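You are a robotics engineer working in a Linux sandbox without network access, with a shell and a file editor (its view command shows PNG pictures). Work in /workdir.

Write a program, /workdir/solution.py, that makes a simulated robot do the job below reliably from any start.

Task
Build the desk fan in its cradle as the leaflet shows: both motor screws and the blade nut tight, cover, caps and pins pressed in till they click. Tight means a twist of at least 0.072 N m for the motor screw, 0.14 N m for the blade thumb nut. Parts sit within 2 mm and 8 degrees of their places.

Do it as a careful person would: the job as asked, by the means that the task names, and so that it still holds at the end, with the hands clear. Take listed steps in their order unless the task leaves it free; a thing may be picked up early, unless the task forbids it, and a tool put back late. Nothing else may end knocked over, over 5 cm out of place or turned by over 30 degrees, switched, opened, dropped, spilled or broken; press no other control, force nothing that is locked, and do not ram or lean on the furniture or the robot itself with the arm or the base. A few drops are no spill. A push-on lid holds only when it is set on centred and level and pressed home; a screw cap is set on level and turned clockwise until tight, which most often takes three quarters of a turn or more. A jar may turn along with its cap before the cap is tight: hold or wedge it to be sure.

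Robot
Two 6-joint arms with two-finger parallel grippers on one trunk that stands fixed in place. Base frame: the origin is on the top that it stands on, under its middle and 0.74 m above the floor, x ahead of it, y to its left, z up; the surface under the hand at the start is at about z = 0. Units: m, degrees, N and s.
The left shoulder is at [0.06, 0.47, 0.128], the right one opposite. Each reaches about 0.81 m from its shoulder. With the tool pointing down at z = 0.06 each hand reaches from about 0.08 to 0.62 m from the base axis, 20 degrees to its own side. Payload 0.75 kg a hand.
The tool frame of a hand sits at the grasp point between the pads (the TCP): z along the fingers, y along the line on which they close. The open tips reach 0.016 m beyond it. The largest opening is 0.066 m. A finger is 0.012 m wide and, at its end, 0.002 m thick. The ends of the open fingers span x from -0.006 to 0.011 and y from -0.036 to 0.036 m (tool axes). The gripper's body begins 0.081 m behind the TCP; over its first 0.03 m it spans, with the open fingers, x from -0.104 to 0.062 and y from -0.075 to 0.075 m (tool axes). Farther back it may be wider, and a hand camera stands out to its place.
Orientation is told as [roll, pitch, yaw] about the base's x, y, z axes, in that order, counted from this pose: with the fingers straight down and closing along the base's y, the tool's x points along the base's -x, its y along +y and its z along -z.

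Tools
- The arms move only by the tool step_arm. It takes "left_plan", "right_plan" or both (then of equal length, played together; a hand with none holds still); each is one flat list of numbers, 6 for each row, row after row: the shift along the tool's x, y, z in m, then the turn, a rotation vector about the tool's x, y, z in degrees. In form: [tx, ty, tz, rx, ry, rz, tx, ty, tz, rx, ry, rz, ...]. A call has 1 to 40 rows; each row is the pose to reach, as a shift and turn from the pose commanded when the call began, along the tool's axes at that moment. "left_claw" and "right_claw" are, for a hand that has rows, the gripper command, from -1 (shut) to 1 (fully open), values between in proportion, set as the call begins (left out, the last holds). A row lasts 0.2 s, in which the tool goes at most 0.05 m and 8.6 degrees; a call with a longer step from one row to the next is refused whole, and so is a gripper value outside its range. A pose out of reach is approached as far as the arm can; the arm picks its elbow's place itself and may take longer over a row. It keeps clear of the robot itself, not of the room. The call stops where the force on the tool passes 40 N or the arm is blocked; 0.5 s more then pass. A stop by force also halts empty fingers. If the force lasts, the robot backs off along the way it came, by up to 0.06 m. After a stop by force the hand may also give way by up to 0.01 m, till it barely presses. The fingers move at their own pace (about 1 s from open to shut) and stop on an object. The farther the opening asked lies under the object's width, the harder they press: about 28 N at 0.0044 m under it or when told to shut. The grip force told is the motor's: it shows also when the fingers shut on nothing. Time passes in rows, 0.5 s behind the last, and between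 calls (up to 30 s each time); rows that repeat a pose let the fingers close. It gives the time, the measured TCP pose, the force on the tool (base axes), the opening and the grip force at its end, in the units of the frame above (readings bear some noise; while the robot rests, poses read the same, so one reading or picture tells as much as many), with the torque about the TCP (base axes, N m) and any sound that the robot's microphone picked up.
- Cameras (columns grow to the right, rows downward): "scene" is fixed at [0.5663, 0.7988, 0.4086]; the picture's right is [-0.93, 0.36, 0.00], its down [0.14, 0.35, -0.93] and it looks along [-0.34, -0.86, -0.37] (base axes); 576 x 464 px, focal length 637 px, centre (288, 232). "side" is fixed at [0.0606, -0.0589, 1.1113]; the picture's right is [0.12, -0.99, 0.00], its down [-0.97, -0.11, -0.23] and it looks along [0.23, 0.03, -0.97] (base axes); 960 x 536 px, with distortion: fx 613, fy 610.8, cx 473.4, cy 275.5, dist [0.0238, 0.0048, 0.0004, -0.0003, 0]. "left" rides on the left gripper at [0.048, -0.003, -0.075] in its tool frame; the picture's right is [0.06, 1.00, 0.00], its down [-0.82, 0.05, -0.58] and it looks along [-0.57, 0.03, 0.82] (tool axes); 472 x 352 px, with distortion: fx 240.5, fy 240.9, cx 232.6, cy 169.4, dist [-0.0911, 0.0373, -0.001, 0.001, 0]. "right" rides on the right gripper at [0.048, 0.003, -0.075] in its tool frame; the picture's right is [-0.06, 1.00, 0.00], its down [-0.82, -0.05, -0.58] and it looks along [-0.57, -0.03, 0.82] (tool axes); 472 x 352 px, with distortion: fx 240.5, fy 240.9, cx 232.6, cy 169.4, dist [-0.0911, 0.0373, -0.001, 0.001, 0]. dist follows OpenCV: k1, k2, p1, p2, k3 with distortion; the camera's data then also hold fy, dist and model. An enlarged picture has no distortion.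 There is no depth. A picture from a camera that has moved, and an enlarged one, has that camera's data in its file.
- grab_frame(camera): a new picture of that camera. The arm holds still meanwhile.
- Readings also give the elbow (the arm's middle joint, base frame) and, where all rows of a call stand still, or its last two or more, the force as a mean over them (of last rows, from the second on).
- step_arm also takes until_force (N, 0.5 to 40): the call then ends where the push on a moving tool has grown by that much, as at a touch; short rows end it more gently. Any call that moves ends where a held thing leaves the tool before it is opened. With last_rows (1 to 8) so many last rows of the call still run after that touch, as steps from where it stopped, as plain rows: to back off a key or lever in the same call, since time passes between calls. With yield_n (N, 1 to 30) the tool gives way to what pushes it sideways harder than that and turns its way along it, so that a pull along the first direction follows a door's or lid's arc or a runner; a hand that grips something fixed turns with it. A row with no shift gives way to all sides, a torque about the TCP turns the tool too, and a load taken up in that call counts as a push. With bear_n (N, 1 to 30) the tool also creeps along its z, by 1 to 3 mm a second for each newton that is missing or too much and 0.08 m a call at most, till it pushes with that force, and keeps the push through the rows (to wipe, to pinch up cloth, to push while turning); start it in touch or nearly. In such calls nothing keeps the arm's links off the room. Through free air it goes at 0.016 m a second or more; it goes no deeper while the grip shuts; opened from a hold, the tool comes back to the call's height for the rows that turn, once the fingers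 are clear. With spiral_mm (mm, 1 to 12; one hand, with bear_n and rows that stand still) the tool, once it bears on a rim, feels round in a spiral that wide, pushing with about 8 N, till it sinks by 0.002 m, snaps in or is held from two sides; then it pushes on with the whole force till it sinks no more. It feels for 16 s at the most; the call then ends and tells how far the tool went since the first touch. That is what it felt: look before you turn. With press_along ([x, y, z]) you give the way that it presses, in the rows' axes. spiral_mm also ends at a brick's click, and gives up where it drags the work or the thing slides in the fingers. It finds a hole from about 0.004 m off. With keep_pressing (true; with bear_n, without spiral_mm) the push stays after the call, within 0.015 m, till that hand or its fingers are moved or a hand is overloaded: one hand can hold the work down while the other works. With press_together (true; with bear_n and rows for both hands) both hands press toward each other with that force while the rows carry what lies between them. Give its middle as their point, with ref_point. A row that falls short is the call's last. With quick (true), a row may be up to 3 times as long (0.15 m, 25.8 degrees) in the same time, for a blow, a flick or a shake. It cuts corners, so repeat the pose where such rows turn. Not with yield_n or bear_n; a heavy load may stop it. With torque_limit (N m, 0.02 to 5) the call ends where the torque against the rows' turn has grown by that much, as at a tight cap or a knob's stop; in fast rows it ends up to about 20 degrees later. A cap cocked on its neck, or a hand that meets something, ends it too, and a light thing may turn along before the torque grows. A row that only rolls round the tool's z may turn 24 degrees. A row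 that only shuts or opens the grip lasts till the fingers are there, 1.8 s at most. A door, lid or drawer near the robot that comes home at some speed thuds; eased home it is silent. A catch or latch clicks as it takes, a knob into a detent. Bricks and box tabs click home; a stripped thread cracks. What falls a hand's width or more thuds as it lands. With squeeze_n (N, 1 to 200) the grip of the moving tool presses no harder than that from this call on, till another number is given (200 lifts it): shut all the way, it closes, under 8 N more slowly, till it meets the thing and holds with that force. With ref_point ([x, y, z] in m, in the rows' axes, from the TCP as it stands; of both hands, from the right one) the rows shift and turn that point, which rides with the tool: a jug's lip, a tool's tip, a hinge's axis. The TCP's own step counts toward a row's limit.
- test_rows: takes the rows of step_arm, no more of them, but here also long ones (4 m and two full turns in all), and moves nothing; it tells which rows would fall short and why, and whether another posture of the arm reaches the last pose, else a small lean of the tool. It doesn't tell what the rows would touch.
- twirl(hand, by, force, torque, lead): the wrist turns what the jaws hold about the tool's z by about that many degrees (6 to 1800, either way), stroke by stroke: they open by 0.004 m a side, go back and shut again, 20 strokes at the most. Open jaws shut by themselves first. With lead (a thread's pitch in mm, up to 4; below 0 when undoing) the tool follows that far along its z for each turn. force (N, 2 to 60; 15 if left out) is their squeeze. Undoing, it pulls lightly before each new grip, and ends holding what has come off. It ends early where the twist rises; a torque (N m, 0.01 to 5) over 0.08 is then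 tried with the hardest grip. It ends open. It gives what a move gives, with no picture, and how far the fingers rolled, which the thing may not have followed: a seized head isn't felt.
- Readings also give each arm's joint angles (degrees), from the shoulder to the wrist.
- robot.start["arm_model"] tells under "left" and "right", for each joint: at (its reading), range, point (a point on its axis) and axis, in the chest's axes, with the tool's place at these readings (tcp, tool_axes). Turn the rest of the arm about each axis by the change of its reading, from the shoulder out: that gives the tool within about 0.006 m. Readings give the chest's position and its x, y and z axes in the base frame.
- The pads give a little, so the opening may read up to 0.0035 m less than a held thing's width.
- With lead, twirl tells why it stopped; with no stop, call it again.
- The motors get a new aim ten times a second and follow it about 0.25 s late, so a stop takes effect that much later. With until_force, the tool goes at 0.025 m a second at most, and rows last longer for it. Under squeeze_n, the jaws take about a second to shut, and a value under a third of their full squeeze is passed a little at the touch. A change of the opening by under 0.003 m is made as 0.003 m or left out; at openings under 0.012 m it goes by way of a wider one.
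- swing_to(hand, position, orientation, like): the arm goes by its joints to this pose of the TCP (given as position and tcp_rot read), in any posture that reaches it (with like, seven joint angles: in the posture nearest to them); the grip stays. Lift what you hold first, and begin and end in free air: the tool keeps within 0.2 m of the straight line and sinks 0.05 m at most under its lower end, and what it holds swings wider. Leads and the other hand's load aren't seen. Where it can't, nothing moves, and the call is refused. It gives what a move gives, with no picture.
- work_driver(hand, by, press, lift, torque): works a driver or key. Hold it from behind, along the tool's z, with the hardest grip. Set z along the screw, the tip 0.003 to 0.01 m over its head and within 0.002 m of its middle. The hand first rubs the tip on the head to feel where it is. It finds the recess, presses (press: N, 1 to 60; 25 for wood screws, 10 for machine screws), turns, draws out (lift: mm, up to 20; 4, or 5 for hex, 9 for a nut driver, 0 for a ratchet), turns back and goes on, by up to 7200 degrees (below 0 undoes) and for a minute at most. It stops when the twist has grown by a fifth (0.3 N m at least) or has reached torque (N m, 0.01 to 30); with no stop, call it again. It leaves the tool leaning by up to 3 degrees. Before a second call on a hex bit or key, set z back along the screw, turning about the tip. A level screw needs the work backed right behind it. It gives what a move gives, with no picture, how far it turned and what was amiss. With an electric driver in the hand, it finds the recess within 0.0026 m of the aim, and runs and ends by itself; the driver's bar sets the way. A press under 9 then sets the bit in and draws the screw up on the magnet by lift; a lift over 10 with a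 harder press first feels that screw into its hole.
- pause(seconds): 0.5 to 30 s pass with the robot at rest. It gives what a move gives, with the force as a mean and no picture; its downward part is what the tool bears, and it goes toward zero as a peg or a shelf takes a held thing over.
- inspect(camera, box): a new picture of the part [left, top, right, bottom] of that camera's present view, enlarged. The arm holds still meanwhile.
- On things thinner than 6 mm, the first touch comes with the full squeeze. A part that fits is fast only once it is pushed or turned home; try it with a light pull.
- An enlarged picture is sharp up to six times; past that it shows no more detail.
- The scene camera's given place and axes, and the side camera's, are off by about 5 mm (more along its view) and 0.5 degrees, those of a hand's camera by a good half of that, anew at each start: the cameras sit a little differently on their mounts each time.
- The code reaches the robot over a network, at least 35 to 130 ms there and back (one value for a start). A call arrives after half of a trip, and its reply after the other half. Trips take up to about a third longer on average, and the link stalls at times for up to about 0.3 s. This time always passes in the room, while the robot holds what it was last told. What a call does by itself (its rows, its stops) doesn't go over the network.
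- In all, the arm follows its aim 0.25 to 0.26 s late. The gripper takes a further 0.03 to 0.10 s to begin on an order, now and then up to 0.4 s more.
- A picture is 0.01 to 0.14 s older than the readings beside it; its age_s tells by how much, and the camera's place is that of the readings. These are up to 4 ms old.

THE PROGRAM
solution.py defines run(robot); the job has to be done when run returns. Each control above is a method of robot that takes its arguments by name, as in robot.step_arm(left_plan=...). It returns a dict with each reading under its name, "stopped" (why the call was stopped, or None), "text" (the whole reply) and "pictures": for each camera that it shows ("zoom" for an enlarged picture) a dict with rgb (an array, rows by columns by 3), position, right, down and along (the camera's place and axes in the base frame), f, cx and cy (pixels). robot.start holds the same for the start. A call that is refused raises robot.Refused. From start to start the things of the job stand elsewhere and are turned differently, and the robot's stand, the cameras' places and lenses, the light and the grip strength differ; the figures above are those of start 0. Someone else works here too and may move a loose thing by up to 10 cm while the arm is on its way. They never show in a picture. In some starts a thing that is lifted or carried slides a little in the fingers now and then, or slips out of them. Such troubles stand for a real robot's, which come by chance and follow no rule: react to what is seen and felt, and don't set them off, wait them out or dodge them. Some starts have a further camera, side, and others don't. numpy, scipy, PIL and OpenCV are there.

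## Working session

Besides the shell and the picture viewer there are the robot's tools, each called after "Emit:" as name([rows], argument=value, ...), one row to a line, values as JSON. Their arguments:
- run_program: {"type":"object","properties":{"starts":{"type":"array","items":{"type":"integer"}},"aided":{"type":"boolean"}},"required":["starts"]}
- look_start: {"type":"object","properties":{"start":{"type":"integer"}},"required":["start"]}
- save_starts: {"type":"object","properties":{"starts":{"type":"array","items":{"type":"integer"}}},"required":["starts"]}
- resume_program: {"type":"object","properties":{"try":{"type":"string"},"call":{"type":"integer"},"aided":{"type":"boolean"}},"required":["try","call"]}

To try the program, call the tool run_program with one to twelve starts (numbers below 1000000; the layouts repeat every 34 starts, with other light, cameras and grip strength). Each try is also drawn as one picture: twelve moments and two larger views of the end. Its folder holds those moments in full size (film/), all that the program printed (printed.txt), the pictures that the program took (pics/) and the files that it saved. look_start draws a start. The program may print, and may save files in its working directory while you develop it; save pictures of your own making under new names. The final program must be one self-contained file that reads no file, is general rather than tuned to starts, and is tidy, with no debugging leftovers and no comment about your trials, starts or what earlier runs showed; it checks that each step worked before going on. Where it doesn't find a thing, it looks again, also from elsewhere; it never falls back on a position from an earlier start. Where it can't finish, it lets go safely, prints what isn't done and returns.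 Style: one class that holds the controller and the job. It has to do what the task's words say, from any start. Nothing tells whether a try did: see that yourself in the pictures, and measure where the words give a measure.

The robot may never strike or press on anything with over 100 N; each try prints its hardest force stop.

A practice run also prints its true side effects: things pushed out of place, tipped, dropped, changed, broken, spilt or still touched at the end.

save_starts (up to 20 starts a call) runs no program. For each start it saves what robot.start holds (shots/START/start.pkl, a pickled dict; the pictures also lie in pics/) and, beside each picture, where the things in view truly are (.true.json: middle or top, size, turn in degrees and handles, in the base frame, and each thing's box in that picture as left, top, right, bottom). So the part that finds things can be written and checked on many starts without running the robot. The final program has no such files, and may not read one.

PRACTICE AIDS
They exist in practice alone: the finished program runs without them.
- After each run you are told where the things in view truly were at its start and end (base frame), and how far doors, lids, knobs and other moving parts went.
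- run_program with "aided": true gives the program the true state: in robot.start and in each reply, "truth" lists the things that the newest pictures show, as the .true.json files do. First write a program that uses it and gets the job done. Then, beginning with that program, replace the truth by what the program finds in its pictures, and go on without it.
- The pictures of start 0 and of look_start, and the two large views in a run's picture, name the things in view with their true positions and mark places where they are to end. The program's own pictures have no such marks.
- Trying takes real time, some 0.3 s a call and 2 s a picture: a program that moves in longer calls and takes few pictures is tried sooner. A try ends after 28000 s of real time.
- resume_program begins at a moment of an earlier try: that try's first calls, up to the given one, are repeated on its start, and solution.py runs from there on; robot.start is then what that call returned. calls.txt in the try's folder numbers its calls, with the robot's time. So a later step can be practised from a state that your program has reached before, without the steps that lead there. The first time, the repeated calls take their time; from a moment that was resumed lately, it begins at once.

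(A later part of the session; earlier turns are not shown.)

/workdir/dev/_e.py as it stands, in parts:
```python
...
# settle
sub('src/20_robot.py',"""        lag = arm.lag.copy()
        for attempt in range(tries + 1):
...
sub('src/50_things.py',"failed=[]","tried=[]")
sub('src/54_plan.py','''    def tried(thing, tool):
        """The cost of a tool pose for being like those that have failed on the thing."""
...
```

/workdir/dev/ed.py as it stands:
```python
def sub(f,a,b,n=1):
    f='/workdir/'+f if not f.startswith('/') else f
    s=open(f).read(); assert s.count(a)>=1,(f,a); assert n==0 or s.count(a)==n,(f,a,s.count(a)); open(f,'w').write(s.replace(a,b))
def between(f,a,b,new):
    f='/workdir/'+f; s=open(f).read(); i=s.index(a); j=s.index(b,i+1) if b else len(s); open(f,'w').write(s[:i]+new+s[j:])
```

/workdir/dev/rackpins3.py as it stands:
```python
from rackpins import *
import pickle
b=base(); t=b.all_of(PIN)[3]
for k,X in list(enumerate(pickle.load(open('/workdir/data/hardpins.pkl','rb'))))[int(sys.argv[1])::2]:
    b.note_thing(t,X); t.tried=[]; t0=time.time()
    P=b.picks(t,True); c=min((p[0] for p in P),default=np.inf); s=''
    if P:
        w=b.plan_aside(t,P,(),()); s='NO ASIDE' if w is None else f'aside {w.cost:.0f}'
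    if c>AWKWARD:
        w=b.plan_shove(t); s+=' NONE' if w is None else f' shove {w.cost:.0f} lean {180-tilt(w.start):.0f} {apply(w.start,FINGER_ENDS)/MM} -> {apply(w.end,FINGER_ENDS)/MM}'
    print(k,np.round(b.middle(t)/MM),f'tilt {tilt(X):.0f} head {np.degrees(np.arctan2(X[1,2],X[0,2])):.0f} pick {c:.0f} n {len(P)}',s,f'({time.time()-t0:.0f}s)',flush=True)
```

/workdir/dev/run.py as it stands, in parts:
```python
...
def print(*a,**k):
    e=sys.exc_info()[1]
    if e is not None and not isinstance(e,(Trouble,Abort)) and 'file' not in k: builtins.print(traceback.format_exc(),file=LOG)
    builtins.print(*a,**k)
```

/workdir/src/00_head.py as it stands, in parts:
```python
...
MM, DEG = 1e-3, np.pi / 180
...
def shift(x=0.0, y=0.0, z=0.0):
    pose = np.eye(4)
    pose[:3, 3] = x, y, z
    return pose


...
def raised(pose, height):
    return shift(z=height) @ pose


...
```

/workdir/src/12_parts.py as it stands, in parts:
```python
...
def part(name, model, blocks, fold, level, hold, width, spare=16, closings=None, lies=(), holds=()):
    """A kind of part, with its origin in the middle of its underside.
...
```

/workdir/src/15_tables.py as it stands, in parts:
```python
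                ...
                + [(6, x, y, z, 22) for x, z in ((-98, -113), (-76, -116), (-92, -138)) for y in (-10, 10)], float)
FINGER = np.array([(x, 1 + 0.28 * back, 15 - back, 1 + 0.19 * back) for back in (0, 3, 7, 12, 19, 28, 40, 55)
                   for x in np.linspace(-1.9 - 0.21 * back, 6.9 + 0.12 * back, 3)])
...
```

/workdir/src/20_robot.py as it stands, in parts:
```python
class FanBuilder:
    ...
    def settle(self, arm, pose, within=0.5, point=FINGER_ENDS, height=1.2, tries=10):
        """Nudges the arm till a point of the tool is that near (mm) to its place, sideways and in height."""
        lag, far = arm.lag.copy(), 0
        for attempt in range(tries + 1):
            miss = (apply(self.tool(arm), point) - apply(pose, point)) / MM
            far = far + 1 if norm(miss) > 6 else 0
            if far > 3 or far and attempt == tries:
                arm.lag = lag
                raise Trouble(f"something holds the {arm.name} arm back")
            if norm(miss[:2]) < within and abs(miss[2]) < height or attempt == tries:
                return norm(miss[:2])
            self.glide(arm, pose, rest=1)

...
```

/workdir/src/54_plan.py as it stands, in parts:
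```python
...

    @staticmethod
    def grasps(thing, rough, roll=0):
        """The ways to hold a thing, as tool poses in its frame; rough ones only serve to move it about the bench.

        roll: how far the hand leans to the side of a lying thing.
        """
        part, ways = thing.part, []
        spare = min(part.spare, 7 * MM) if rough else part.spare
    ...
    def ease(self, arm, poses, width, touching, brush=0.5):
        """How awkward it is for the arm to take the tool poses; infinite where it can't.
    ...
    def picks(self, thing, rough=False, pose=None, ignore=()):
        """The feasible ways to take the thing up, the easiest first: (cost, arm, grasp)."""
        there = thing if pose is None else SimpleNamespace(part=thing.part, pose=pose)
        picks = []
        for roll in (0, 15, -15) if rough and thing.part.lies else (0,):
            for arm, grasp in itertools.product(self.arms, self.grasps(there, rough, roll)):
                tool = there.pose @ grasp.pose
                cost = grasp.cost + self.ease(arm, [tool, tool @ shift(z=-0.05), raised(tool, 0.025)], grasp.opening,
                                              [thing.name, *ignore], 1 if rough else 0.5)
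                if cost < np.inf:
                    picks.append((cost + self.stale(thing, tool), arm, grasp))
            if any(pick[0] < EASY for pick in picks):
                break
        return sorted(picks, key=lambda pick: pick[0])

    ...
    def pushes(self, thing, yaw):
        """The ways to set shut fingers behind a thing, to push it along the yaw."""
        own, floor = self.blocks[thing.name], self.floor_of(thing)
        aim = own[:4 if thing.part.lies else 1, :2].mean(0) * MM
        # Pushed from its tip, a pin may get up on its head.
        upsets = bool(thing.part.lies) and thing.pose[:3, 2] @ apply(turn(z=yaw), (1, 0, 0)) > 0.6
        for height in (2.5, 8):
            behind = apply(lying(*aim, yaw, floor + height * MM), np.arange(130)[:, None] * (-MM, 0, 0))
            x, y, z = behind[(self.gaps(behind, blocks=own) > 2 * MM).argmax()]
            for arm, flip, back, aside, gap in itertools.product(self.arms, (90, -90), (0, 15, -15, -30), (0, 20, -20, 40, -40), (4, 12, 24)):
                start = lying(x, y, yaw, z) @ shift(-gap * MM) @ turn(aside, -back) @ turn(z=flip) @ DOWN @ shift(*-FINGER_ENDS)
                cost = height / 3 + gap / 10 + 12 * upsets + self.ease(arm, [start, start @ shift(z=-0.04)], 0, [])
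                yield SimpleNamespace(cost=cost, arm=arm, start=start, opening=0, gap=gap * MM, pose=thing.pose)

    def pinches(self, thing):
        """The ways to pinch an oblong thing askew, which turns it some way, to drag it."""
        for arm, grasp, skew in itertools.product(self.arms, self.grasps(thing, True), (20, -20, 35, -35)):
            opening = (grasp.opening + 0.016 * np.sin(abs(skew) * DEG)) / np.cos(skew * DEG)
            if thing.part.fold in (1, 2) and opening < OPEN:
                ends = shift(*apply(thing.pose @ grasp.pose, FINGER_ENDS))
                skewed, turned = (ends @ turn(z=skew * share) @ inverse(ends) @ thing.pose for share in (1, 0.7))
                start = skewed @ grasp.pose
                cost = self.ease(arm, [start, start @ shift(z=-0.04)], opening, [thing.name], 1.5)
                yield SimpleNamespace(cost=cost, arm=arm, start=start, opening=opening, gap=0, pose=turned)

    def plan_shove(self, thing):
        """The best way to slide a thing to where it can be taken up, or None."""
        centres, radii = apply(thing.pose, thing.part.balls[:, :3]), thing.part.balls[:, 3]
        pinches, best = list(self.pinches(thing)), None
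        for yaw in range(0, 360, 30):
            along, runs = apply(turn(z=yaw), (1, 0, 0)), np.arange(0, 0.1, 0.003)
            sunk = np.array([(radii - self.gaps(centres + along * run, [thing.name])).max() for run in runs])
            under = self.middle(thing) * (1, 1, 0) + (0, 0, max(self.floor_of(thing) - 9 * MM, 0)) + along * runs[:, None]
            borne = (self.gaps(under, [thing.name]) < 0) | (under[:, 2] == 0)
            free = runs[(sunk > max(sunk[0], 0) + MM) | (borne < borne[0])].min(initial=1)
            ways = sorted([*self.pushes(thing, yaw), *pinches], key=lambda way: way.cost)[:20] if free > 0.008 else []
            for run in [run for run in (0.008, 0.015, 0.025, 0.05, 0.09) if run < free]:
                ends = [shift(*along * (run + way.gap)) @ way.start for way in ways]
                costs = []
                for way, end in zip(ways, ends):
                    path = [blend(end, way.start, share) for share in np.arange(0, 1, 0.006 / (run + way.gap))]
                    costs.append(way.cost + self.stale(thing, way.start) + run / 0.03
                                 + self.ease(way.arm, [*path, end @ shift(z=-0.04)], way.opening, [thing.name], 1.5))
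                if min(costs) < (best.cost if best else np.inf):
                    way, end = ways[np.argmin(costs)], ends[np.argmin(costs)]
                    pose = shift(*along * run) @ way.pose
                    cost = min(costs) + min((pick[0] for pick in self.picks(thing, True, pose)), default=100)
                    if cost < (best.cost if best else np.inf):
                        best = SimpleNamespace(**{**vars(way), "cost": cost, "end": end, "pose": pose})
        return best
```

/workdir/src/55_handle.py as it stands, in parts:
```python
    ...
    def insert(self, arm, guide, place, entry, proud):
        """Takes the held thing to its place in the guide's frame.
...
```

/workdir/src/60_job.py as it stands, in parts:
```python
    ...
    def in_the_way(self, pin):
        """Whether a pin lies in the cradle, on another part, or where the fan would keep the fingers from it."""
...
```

View /workdir/v/a.png

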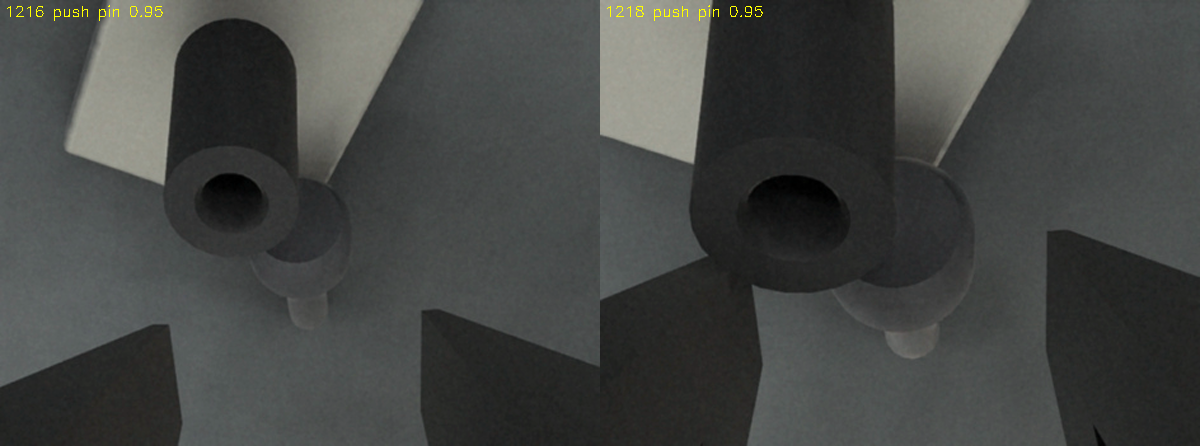

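```bash
cd /workdir/dev; python3 - <<'E'
from ed import *
sub('src/54_plan.py','''                cost = grasp.cost + self.ease(arm, [tool, tool @ shift(z=-0.05), raised(tool, 0.025)], grasp.opening,
                                              [thing.name, *ignore], 1 if rough else 0.5)
''','''                poses = [*self.approach(tool), raised(tool, 0.012), raised(tool, 0.025)]
                cost = grasp.cost + self.ease(arm, poses, grasp.opening, [thing.name, *ignore], 1 if rough else 0.5)
''')
sub('src/54_plan.py','''    @staticmethod
    def stale(''','''    @staticmethod
    def approach(tool):
        """A tool pose and those on the straight way to it."""
        return [tool @ shift(z=-back * MM) for back in (0, 8, 17, 28, 50)]

    @staticmethod
    def stale(''')
sub('src/54_plan.py','''self.ease(arm, [start, start @ shift(z=-0.04)], 0, [])''','''self.ease(arm, self.approach(start), 0, [])''')
sub('src/54_plan.py','''self.ease(arm, [start, start @ shift(z=-0.04)], opening, [thing.name], 1.5)''','''self.ease(arm, self.approach(start), opening, [thing.name], 1.5)''')
sub('src/54_plan.py','''self.ease(way.arm, [*path, end @ shift(z=-0.04)], way.opening, [thing.name], 1.5))''','''self.ease(way.arm, path + self.approach(end), way.opening, [thing.name], 1.5))''')
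sub('src/20_robot.py','''            if far > 3 or far and attempt == tries:''','''            if far > tries // 3:''')
sub('src/00_head.py','''for back in (0, 3, 7, 12, 19, 28, 40, 55)''','''for back in (0, 3, 7, 12, 19, 28, 40, 55, 70)''')
E
(timeout 500 python3 rackpins3.py 1 > /tmp/r1.txt 2>&1 &) ; timeout 500 python3 rackpins3.py 0 > /tmp/r2.txt 2>&1; sleep 25; cat /tmp/r1.txt /tmp/r2.txt | sort -n
```

```text
0 [145.  15.  11.] tilt 80 head 85 pick 19 n 7 aside 19 (2s)
1 [ 148. -115.    9.] tilt 66 head -179 pick 11 n 7 aside 12 (1s)
2 [157. -51.   9.] tilt 66 head 161 pick 7 n 11 aside 9 (1s)
3 [ 155. -110.    9.] tilt 66 head -160 pick 9 n 7 aside 11 (1s)
4 [151.  74.   9.] tilt 66 head 174 pick 14 n 15 aside 18 (2s)
5 [158. -19.   8.] tilt 68 head 134 pick 9 n 6 aside 11 (1s)
6 [154.  38.   9.] tilt 66 head 176 pick 12 n 21 aside 16 (2s)
7 [148.  74.   9.] tilt 99 head 2 pick 10 n 11 aside 14 (2s)
8 [150.  -8.   9.] tilt 66 head 159 pick 17 n 14 aside 19 (2s)
9 [147.  18.  11.] tilt 80 head 88 pick 17 n 7 aside 18 (2s)
10 [136.  41.  11.] tilt 80 head 6 pick 21 n 11 aside 23 (2s)
11 [154.  44.   8.] tilt 96 head 26 pick 13 n 20 aside 16 (1s)
12 [163.  64.   5.] tilt 80 head -65 pick 12 n 9 aside 13 (1s)
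13 [152.  -8.   9.] tilt 66 head -106 pick inf n 0  shove 127 lean 25 [163.89   7.92   9.19] -> [153.89  -9.4    9.19] (7s)
14 [160. 104.   5.] tilt 80 head -78 pick inf n 0  shove 38 lean 15 [182.16  81.73   8.  ] -> [164.84  91.73   8.  ] (11s)
15 [157. -53.   5.] tilt 80 head 75 pick inf n 0  shove 32 lean 25 [152.27 -29.44   8.  ] -> [161.77 -45.89   8.  ] (6s)
16 [156.   9.   8.] tilt 68 head 115 pick 15 n 7 aside 16 (2s)
17 [156. -16.   6.] tilt 90 head 69 pick 16 n 2 aside 17 (1s)
18 [147.  84.   9.] tilt 89 head 20 pick 10 n 12 aside 13 (1s)
19 [145.  58.  11.] tilt 80 head 85 pick 14 n 11 aside 15 (2s)
20 [137.  75.  11.] tilt 80 head 136 pick 16 n 11 aside 18 (1s)
21 [138.   4.  11.] tilt 80 head 42 pick 20 n 1 aside 20 (1s)
22 [138.  74.  11.] tilt 80 head -1 pick 12 n 8 aside 15 (2s)
23 [154.  57.   8.] tilt 96 head 60 pick inf n 0  shove 28 lean 25 [167.42  80.1    8.69] -> [161.42  69.7    8.69] (8s)Traceback (most recent call last):
  File "<stdin>", line 19, in <module>
  File "/workdir/dev/ed.py", line 3, in sub
    s=open(f).read(); assert s.count(a)>=1,(f,a); assert n==0 or s.count(a)==n,(f,a,s.count(a)); open(f,'w').write(s.replace(a,b))
                             ^^^^^^^^^^^^^
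AssertionError: ('/workdir/src/00_head.py', 'for back in (0, 3, 7, 12, 19, 28, 40, 55)')
```

```bash
cd /workdir/dev; python3 - <<'E'
from ed import *
sub('src/15_tables.py','''for back in (0, 3, 7, 12, 19, 28, 40, 55)''','''for back in (0, 3, 7, 12, 19, 28, 40, 55, 70)''')
E
grep -n "far >" ../src/20_robot.py; grep -n "approach(" ../src/*.py | wc -l; cd ..; dev/py <<'E'
for S in (69,70,71,72,73,75,76,34,57,52,54,43,45,56):
    b=ck(f'{S}_survey'); out=[]
    for a in b.arms: a.read=a.parked.copy()
    for t in b.things[1:]:
        if t.pose is None: continue
        if t.part is SCREW: c=min((p[0] for p in b.picks(t)),default=np.inf)
        else: c=min((p[0] for p in b.picks(t,True)),default=np.inf)
        if c>8: out.append(f'{t.part.name} {c:.0f}')
        if t.part is PIN and b.in_the_way(t): out.append('[way]')
    print(S,out,flush=True)
E
cat > solution.py <<'E'
import sys; sys.path.insert(0,'/workdir/dev'); from run import *; import run as R
@guarded
def run(robot):
    job(robot,limit=10)
E
cp -r src data/src_bak12
```

```text
269:            if far > tries // 3:
5
69 ['[way]']
70 []
71 ['[way]']
72 ['[way]']
73 []
75 ['[way]']
76 ['[way]', 'push pin 19', '[way]']
34 ['[way]', '[way]', 'push pin 10', '[way]', '[way]']
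57 ['battery inf', '[way]']
52 ['[way]', '[way]']
54 []
43 ['battery cover 11', 'battery inf', '[way]', '[way]']
45 ['[way]', '[way]']
56 ['speed wheel cap inf']
```

Emit:
run_program(starts=[83,84,85,87,89,77,82], aided=true)

```text
start 83: the program ran to its end; ended at 1997 s after 1317 calls; force stops 0; side effects: none; picture: runs/084_start83/film.png
truly, at the start (base frame, m): desk fan housing middle [0.285, 0.234, 0.024], turned 180.0 degrees; eared motor middle [0.539, 0.29, 0.023], turned -42.0 degrees; fan rotor middle [0.633, -0.376, 0.005], turned 79.0 degrees; battery pack middle [0.469, 0.194, 0.009], turned 0.0 degrees; speed board middle [0.323, -0.399, 0.014], turned -35.0 degrees; front guard middle [0.317, -0.265, 0.014], turned 0.0 degrees; motor screw middle [0.45, 0.055, 0.03], turned 0.0 degrees; push pin middle [0.469, -0.308, 0.005], turned 44.0 degrees; push pin middle [0.322, -0.044, 0.013], turned 100.0 degrees; push pin middle [0.3, -0.095, 0.013], turned 124.0 degrees; push pin middle [0.315, -0.184, 0.005], turned -71.0 degrees; blade thumb nut middle [0.123, 0.038, 0.007], turned -43.0 degrees; battery cover middle [0.235, -0.443, 0.01], turned 83.0 degrees; speed wheel cap middle [0.165, -0.196, 0.007], turned -169.0 degrees; hub cap middle [0.483, -0.513, 0.005], turned 135.0 degrees; electric cross screwdriver middle [0.312, 0.379, 0.159], turned 0.0 degrees
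truly, at the end (base frame, m): desk fan housing middle [0.317, -0.044, 0.032], turned 0.0 degrees; eared motor middle [0.318, -0.015, 0.034], turned 179.0 degrees; fan rotor middle [0.317, -0.016, 0.043], turned 55.0 degrees; battery pack middle [0.289, -0.116, 0.055], turned 0.0 degrees; speed board middle [0.355, -0.117, 0.064], turned 180.0 degrees; front guard middle [0.317, -0.015, 0.063], turned 180.0 degrees; motor screw middle [0.343, -0.016, 0.028], turned -153.0 degrees; push pin middle [0.375, 0.042, 0.06], turned -145.0 degrees; push pin middle [0.375, -0.074, 0.06], turned -151.0 degrees; push pin middle [0.259, -0.073, 0.06], turned -155.0 degrees; push pin middle [0.259, 0.043, 0.06], turned -178.0 degrees; blade thumb nut middle [0.318, -0.015, 0.055], turned 0.0 degrees; battery cover middle [0.317, -0.115, 0.059], turned 0.0 degrees; speed wheel cap middle [0.355, -0.117, 0.075], turned 11.0 degrees; hub cap middle [0.317, -0.015, 0.077], turned -26.0 degrees; electric cross screwdriver middle [0.311, 0.382, 0.159], turned 1.0 degrees
truly, parts that move: way bar (green end pushed in: it drives in; red: o slides from -5 (shut) to 5 (open) mm: 5 at the start, 5 to 5 on the way, 5 at the end; electric cross screwdriver shaft turns from 0 (shut) to 360 (open) degrees: 0 at the start, -5028.5 to 0 on the way, -5028.5 at the end
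084_start83 last ck ['hub:1316']

start 84: the program ran to its end; ended at 1888 s after 1259 calls; force stops 0; side effects: none; picture: runs/084_start84/film.png
truly, at the start (base frame, m): desk fan housing middle [0.249, 0.259, 0.024], turned 58.0 degrees; eared motor middle [0.435, 0.217, 0.023], turned -147.0 degrees; fan rotor middle [0.454, -0.389, 0.005], turned -134.0 degrees; battery pack middle [0.429, 0.315, 0.009], turned -43.0 degrees; speed board middle [0.625, -0.28, 0.014], turned 35.0 degrees; front guard middle [0.325, -0.208, 0.014], turned 1.0 degrees; motor screw middle [0.45, 0.105, 0.03], turned 0.0 degrees; motor screw middle [0.45, 0.065, 0.03], turned 0.0 degrees; push pin middle [0.456, -0.309, 0.005], turned 157.0 degrees; push pin middle [0.179, 0.027, 0.005], turned 23.0 degrees; push pin middle [0.277, 0.007, 0.013], turned -142.0 degrees; push pin middle [0.266, 0.13, 0.005], turned 66.0 degrees; blade thumb nut middle [0.545, 0.316, 0.007], turned 74.0 degrees; battery cover middle [0.238, -0.493, 0.01], turned -40.0 degrees; speed wheel cap middle [0.164, -0.203, 0.007], turned 10.0 degrees; hub cap middle [0.426, -0.516, 0.005], turned -51.0 degrees
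truly, at the end (base frame, m): desk fan housing middle [0.317, 0.006, 0.032], turned 0.0 degrees; eared motor middle [0.317, 0.034, 0.034], turned 179.0 degrees; fan rotor middle [0.319, 0.035, 0.043], turned -140.0 degrees; battery pack middle [0.288, -0.067, 0.055], turned -180.0 degrees; speed board middle [0.355, -0.067, 0.064], turned -180.0 degrees; front guard middle [0.317, 0.035, 0.063], turned -180.0 degrees; motor screw middle [0.343, 0.035, 0.028], turned -148.0 degrees; motor screw middle [0.291, 0.034, 0.028], turned -7.0 degrees; push pin middle [0.259, -0.024, 0.06], turned -169.0 degrees; push pin middle [0.259, 0.092, 0.06], turned 132.0 degrees; push pin middle [0.375, 0.093, 0.06], turned -29.0 degrees; push pin middle [0.375, -0.023, 0.06], turned 115.0 degrees; blade thumb nut middle [0.317, 0.034, 0.055], turned 33.0 degrees; battery cover middle [0.318, -0.065, 0.059], turned 0.0 degrees; speed wheel cap middle [0.355, -0.067, 0.075], turned -12.0 degrees; hub cap middle [0.317, 0.035, 0.077], turned -172.0 degrees
084_start84 last ck ['hub:1258']

start 85: the program ran to its end; ended at 2494 s after 1559 calls; force stops 0; side effects: none; picture: runs/084_start85/film.png
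truly, at the start (base frame, m): desk fan housing middle [0.141, 0.282, 0.024], turned 89.0 degrees; eared motor middle [0.3, 0.265, 0.023], turned -19.0 degrees; fan rotor middle [0.481, -0.343, 0.005], turned -87.0 degrees; battery pack middle [0.096, 0.079, 0.009], turned 45.0 degrees; speed board middle [0.42, -0.197, 0.014], turned -53.0 degrees; front guard middle [0.267, -0.215, 0.014], turned 0.0 degrees; motor screw middle [0.4, 0.105, 0.03], turned 0.0 degrees; push pin middle [0.195, -0.118, 0.005], turned -110.0 degrees; push pin middle [0.487, -0.252, 0.005], turned -102.0 degrees; push pin middle [0.385, -0.368, 0.005], turned 157.0 degrees; push pin middle [0.357, -0.318, 0.005], turned 125.0 degrees; blade thumb nut middle [0.503, 0.342, 0.007], turned 175.0 degrees; battery cover middle [0.29, -0.439, 0.01], turned 86.0 degrees; speed wheel cap middle [0.207, -0.368, 0.007], turned 17.0 degrees; hub cap middle [0.074, -0.336, 0.005], turned 171.0 degrees; electric cross screwdriver middle [0.262, 0.429, 0.159], turned 0.0 degrees
truly, at the end (base frame, m): desk fan housing middle [0.267, 0.005, 0.032], turned 0.0 degrees; eared motor middle [0.268, 0.034, 0.034], turned 179.0 degrees; fan rotor middle [0.267, 0.032, 0.043], turned 90.0 degrees; battery pack middle [0.238, -0.068, 0.055], turned 180.0 degrees; speed board middle [0.305, -0.067, 0.064], turned 0.0 degrees; front guard middle [0.267, 0.034, 0.063], turned 180.0 degrees; motor screw middle [0.293, 0.034, 0.028], turned -145.0 degrees; push pin middle [0.21, 0.092, 0.06], turned 62.0 degrees; push pin middle [0.325, -0.024, 0.06], turned 94.0 degrees; push pin middle [0.326, 0.092, 0.06], turned -130.0 degrees; push pin middle [0.209, -0.024, 0.06], turned 127.0 degrees; blade thumb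 nut middle [0.268, 0.034, 0.055], turned -135.0 degrees; battery cover middle [0.267, -0.065, 0.059], turned 0.0 degrees; speed wheel cap middle [0.305, -0.067, 0.075], turned 178.0 degrees; hub cap middle [0.267, 0.034, 0.077], turned -81.0 degrees; electric cross screwdriver middle [0.262, 0.428, 0.159], turned 0.0 degrees
truly, parts that move: way bar (green end pushed in: it drives in; red: o slides from -5 (shut) to 5 (open) mm: 5 at the start, 5 to 5 on the way, 5 at the end
1660 s: the push pin isn't where it was
084_start85 last ck ['hub:1558']

start 87: the program ran to its end; ended at 1839 s after 1231 calls; force stops 0; side effects: none; picture: runs/084_start87/film.png
truly, at the start (base frame, m): desk fan housing middle [0.224, 0.212, 0.024], turned -2.0 degrees; eared motor middle [0.543, 0.279, 0.023], turned 160.0 degrees; fan rotor middle [0.519, -0.465, 0.005], turned 148.0 degrees; battery pack middle [0.448, 0.109, 0.009], turned -26.0 degrees; speed board middle [0.451, -0.265, 0.014], turned 177.0 degrees; front guard middle [0.333, -0.273, 0.014], turned 1.0 degrees; motor screw middle [0.45, 0.055, 0.03], turned 0.0 degrees; motor screw middle [0.45, 0.015, 0.03], turned 0.0 degrees; push pin middle [0.211, 0.049, 0.005], turned -140.0 degrees; push pin middle [0.297, -0.063, 0.013], turned 116.0 degrees; push pin middle [0.199, -0.143, 0.005], turned -166.0 degrees; push pin middle [0.279, -0.126, 0.013], turned -46.0 degrees; blade thumb nut middle [0.352, 0.122, 0.007], turned 9.0 degrees; battery cover middle [0.315, -0.428, 0.01], turned 5.0 degrees; speed wheel cap middle [0.061, -0.185, 0.007], turned 163.0 degrees; hub cap middle [0.078, -0.325, 0.005], turned -170.0 degrees
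truly, at the end (base frame, m): desk fan housing middle [0.318, -0.044, 0.032], turned 0.0 degrees; eared motor middle [0.317, -0.015, 0.034], turned -1.0 degrees; fan rotor middle [0.319, -0.014, 0.043], turned -133.0 degrees; battery pack middle [0.289, -0.115, 0.055], turned 0.0 degrees; speed board middle [0.356, -0.117, 0.064], turned -180.0 degrees; front guard middle [0.318, -0.015, 0.063], turned 180.0 degrees; motor screw middle [0.344, -0.015, 0.028], turned -151.0 degrees; motor screw middle [0.292, -0.015, 0.028], turned -168.0 degrees; push pin middle [0.376, 0.043, 0.06], turned -43.0 degrees; push pin middle [0.376, -0.073, 0.06], turned -137.0 degrees; push pin middle [0.26, -0.073, 0.06], turned 58.0 degrees; push pin middle [0.26, 0.043, 0.06], turned -51.0 degrees; blade thumb nut middle [0.317, -0.015, 0.055], turned 90.0 degrees; battery cover middle [0.318, -0.115, 0.059], turned 0.0 degrees; speed wheel cap middle [0.356, -0.117, 0.075], turned -77.0 degrees; hub cap middle [0.318, -0.015, 0.077], turned 92.0 degrees
084_start87 last ck ['hub:1230']

start 89: the program ran to its end; ended at 2059 s after 1347 calls; force stops 0; side effects: none; picture: runs/084_start89/film.png
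truly, at the start (base frame, m): desk fan housing middle [0.149, 0.233, 0.024], turned -81.0 degrees; eared motor middle [0.483, 0.202, 0.023], turned 179.0 degrees; fan rotor middle [0.51, -0.417, 0.005], turned 157.0 degrees; battery pack middle [0.552, 0.329, 0.009], turned -9.0 degrees; speed board middle [0.322, -0.554, 0.014], turned 82.0 degrees; front guard middle [0.294, -0.256, 0.014], turned -93.0 degrees; motor screw middle [0.45, 0.055, 0.03], turned 0.0 degrees; motor screw middle [0.45, 0.015, 0.03], turned 0.0 degrees; push pin middle [0.458, -0.28, 0.005], turned 144.0 degrees; push pin middle [0.44, 0.144, 0.005], turned 153.0 degrees; push pin middle [0.377, 0.028, 0.013], turned -164.0 degrees; push pin middle [0.419, 0.027, 0.016], turned 116.0 degrees; blade thumb nut middle [0.342, 0.142, 0.007], turned -166.0 degrees; battery cover middle [0.302, -0.411, 0.01], turned 9.0 degrees; speed wheel cap middle [0.142, -0.34, 0.007], turned -87.0 degrees; hub cap middle [0.21, -0.493, 0.005], turned -158.0 degrees
truly, at the end (base frame, m): desk fan housing middle [0.317, -0.044, 0.032], turned 0.0 degrees; eared motor middle [0.317, -0.015, 0.034], turned -180.0 degrees; fan rotor middle [0.318, -0.014, 0.043], turned -135.0 degrees; battery pack middle [0.288, -0.116, 0.055], turned 0.0 degrees; speed board middle [0.355, -0.117, 0.064], turned -1.0 degrees; front guard middle [0.317, -0.015, 0.063], turned 180.0 degrees; motor screw middle [0.343, -0.016, 0.028], turned -151.0 degrees; push pin middle [0.375, 0.042, 0.06], turned -46.0 degrees; push pin middle [0.259, 0.043, 0.06], turned -70.0 degrees; push pin middle [0.259, -0.073, 0.06], turned 153.0 degrees; push pin middle [0.375, -0.074, 0.06], turned -160.0 degrees; blade thumb nut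 middle [0.317, -0.015, 0.055], turned -87.0 degrees; battery cover middle [0.317, -0.115, 0.059], turned 0.0 degrees; speed wheel cap middle [0.355, -0.117, 0.075], turned 74.0 degrees; hub cap middle [0.317, -0.015, 0.077], turned 162.0 degrees; electric cross screwdriver middle [0.314, 0.379, 0.159], turned 1.0 degrees
1814 s: out of the right arm's reach
084_start89 last ck ['hub:1346']

start 77: the program ran to its end; ended at 2187 s after 1434 calls; force stops 2, the hardest at 41 N; side effects: none; picture: runs/084_start77/film.png
truly, at the start (base frame, m): desk fan housing middle [0.209, 0.193, 0.024], turned -156.0 degrees; eared motor middle [0.373, 0.221, 0.023], turned 82.0 degrees; fan rotor middle [0.564, -0.453, 0.005], turned 57.0 degrees; battery pack middle [0.62, 0.205, 0.009], turned -164.0 degrees; speed board middle [0.434, -0.214, 0.014], turned 70.0 degrees; front guard middle [0.165, -0.25, 0.014], turned 78.0 degrees; push pin middle [0.419, -0.05, 0.005], turned 1.0 degrees; push pin middle [0.2, -0.01, 0.005], turned -106.0 degrees; push pin middle [0.35, -0.015, 0.013], turned 88.0 degrees; push pin middle [0.58, -0.311, 0.005], turned 116.0 degrees; blade thumb nut middle [0.492, 0.165, 0.007], turned -122.0 degrees; battery cover middle [0.204, -0.443, 0.01], turned 97.0 degrees; speed wheel cap middle [0.295, -0.403, 0.007], turned -34.0 degrees; hub cap middle [0.329, -0.306, 0.005], turned 135.0 degrees; electric cross screwdriver middle [0.315, 0.377, 0.159], turned 14.0 degrees; way bar (green end pushed in: it drives in; red: o middle [0.315, 0.374, 0.108], slid to 0.005 (shut -0.005, open 0.005)
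truly, at the end (base frame, m): desk fan housing middle [0.317, -0.045, 0.032], turned 0.0 degrees; eared motor middle [0.317, -0.016, 0.034], turned 0.0 degrees; fan rotor middle [0.319, -0.016, 0.043], turned -176.0 degrees; battery pack middle [0.289, -0.117, 0.055], turned 180.0 degrees; speed board middle [0.355, -0.117, 0.064], turned 0.0 degrees; front guard middle [0.318, -0.016, 0.063], turned 90.0 degrees; motor screw middle [0.291, -0.016, 0.028], turned -178.0 degrees; push pin middle [0.376, 0.042, 0.06], turned 66.0 degrees; push pin middle [0.26, 0.042, 0.06], turned -39.0 degrees; push pin middle [0.375, -0.074, 0.06], turned -138.0 degrees; push pin middle [0.259, -0.074, 0.06], turned 158.0 degrees; blade thumb nut middle [0.317, -0.016, 0.055], turned 119.0 degrees; battery cover middle [0.317, -0.116, 0.059], turned 0.0 degrees; speed wheel cap middle [0.355, -0.117, 0.075], turned -36.0 degrees; hub cap middle [0.318, -0.016, 0.077], turned -136.0 degrees; electric cross screwdriver middle [0.311, 0.382, 0.159], turned 14.0 degrees
truly, parts that move: way bar (green end pushed in: it drives in; red: o slides from -5 (shut) to 5 (open) mm: 5 at the start, 5 to 5 on the way, 5 at the end; electric cross screwdriver shaft turns from 0 (shut) to 360 (open) degrees: -0 at the start, -5053.2 to -0 on the way, -5053.2 at the end
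1254 s: stopped in row 5 (right hand): the held thing left the tool; the commanded pose is now the measured one
1514 s: stopped in row 3 (right hand): the force on the tool passed its limit at 41 N (the readings are from after the stop); the commanded pose is now the measured one
1549 s: stopped in row 4 (right hand): the force on the tool passed its limit at 41 N (the readings are from after the stop); the commanded pose is now the measured one
084_start77 last ck ['hub:1433']

start 82: the program ran to its end; ended at 2447 s after 1551 calls; force stops 0; side effects: none; picture: runs/084_start82/film.png
truly, at the start (base frame, m): desk fan housing middle [0.184, 0.202, 0.024], turned -122.0 degrees; eared motor middle [0.497, 0.236, 0.023], turned -103.0 degrees; fan rotor middle [0.563, -0.457, 0.005], turned 79.0 degrees; battery pack middle [0.386, 0.267, 0.009], turned 42.0 degrees; speed board middle [0.472, -0.34, 0.014], turned 28.0 degrees; front guard middle [0.208, -0.249, 0.014], turned -112.0 degrees; motor screw middle [0.45, 0.055, 0.03], turned 0.0 degrees; motor screw middle [0.45, 0.015, 0.03], turned 0.0 degrees; push pin middle [0.502, -0.282, 0.005], turned -46.0 degrees; push pin middle [0.428, -0.038, 0.005], turned 166.0 degrees; push pin middle [0.322, -0.104, 0.013], turned -122.0 degrees; push pin middle [0.351, 0.006, 0.013], turned 46.0 degrees; blade thumb nut middle [0.508, 0.302, 0.007], turned 12.0 degrees; battery cover middle [0.283, -0.431, 0.01], turned -36.0 degrees; speed wheel cap middle [0.417, -0.523, 0.007], turned 62.0 degrees; hub cap middle [0.344, -0.312, 0.005], turned 115.0 degrees
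truly, at the end (base frame, m): desk fan housing middle [0.318, -0.044, 0.032], turned 0.0 degrees; eared motor middle [0.318, -0.015, 0.034], turned 178.0 degrees; fan rotor middle [0.319, -0.015, 0.043], turned -178.0 degrees; battery pack middle [0.289, -0.116, 0.055], turned -180.0 degrees; speed board middle [0.356, -0.116, 0.064], turned 180.0 degrees; front guard middle [0.318, -0.015, 0.063], turned 0.0 degrees; motor screw middle [0.344, -0.015, 0.028], turned -144.0 degrees; motor screw middle [0.292, -0.015, 0.028], turned 112.0 degrees; push pin middle [0.376, -0.073, 0.06], turned -152.0 degrees; push pin middle [0.376, 0.043, 0.06], turned 125.0 degrees; push pin middle [0.26, 0.043, 0.06], turned -5.0 degrees; push pin middle [0.26, -0.073, 0.06], turned 111.0 degrees; blade thumb nut middle [0.318, -0.015, 0.055], turned 90.0 degrees; battery cover middle [0.318, -0.115, 0.059], turned 0.0 degrees; speed wheel cap middle [0.356, -0.116, 0.075], turned -117.0 degrees; hub cap middle [0.318, -0.015, 0.077], turned -58.0 degrees
1669 s: the speed board isn't where it was
084_start82 last ck ['hub:1550']
```

```bash
cd /workdir; ls; wc -l src/*.py; dev/lt 084_start77 "passed its limit" 14 6
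```

```text
ck
data
dev
exp
pics
runs
shots
solution.py
src
start0
v
   142 src/00_head.py
    70 src/10_models.py
   164 src/12_parts.py
    54 src/15_tables.py
   314 src/20_robot.py
   192 src/30_vision.py
   108 src/40_look.py
    68 src/42_survey.py
   170 src/44_detect.py
   278 src/50_things.py
   190 src/54_plan.py
   250 src/55_handle.py
   285 src/60_job.py
  2285 total
[921 1429s] lower -0.7 off [1.88 -1.58 -0.74 -0.08 -0.16 0.13] xy [-2.31 -0.84]
[927 1439s] locate housing 1 True share 0.83 ex 0.59 n 436 moved [1.31 -0.31 0.62 0.21 -0.16 -0.03] ERR [-0.8 -0.8 0.1]
[927 1439s] >> pick battery cover 3 right lean 20 at [-125. 180. 0.]
[930 1448s] locate battery cover 3 True share 0.97 ex 0.91 n 207 moved [-0.26 -0.79 -0.11 0.01 -0.06 0.05] ERR [-0.6 0.6 -0.6]
[932 1450s] locate battery cover 3 True share 0.95 ex 0.89 n 205 moved [-0.2 0.09 -0.03 -0.01 0.07 -0.04] ERR [-0.4 0.8 -0.5]
[933 1451s] settle 0.45
[934 1453s] settle 0.74
[937 1456s] check_load battery cover w 0.0558 share 0.96 ex 0.86 n 172 moved [-1.01 0.18 0.25 -0.11 0.16 -0.08] ERR [-0.4 0.5 -0. ]
[937 1456s] >> insert battery cover [0.03 -71.33 49.67 -0.04 -0.37 -0.06]
[940 1474s] check_load battery cover w 0.0558 share 0.84 ex 0.73 n 155 moved [-1.2 0.28 0.24 -0.24 0.05 -0.13] ERR [-2.8 -0.3 -0.2]
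[942 1476s] check_load battery cover w 0.0558 share 0.90 ex 0.78 n 163 moved [-1.24 0.28 0.24 -0.24 0.06 -0.13] ERR [-2.6 -0.1 -0.3]
[945 1479s] settle 0.34
[948 1483s] lower 2.2 off [0.63 -0.18 2.17 0.05 -0.16 0.05] xy [0.61 -0.18]
[955 1497s] settle 0.57
[968 1514s] TROUBLE stopped in row 3 (right hand): the force on the tool passed its limit at 41 N (the readings are from after the stop); the commande
[968 1514s] press [3.8, 3.6, 3.3, 3.1, 3.1, 3.1, 3.0, 3.0, 3.0, 3.0, 3.0, 2.9]
[968 1514s] >> recover
[973 1521s] >> find battery cover 3
[976 1525s] locate battery cover 3 True share 0.99 ex 0.84 n 271 moved [-0.07 -0.18 2. -0.29 -1.33 -0.55] ERR [-0.3 -0.5 -0.8]
[979 1532s] settle 0.64
[992 1549s] TROUBLE stopped in row 4 (right hand): the force on the tool passed its limit at 41 N (the readings are from after the stop); the commande
[992 1549s] press [3.7, 3.5, 3.2, 3.2, 3.1, 3.1, 3.1, 3.0, 3.0, 3.0, 2.9, 2.9]
[992 1549s] >> recover
[997 1555s] >> find battery cover 3
[1000 1559s] locate battery cover 3 True share 0.98 ex 0.80 n 268 moved [3.08 1.09 2.36 -0.22 -1.29 -0.59] ERR [-0.2 -0.2 -0.5]
[1003 1564s] locate housing 1 True share 0.91 ex 0.66 n 231 moved [0.93 0.45 -0.18 -0.03 0.12 0.12] ERR [0.2 -0.4 -0.7]
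[1003 1564s] >> pick battery cover 3 right lean 2 at [3.1 -70.25 52.05]
```

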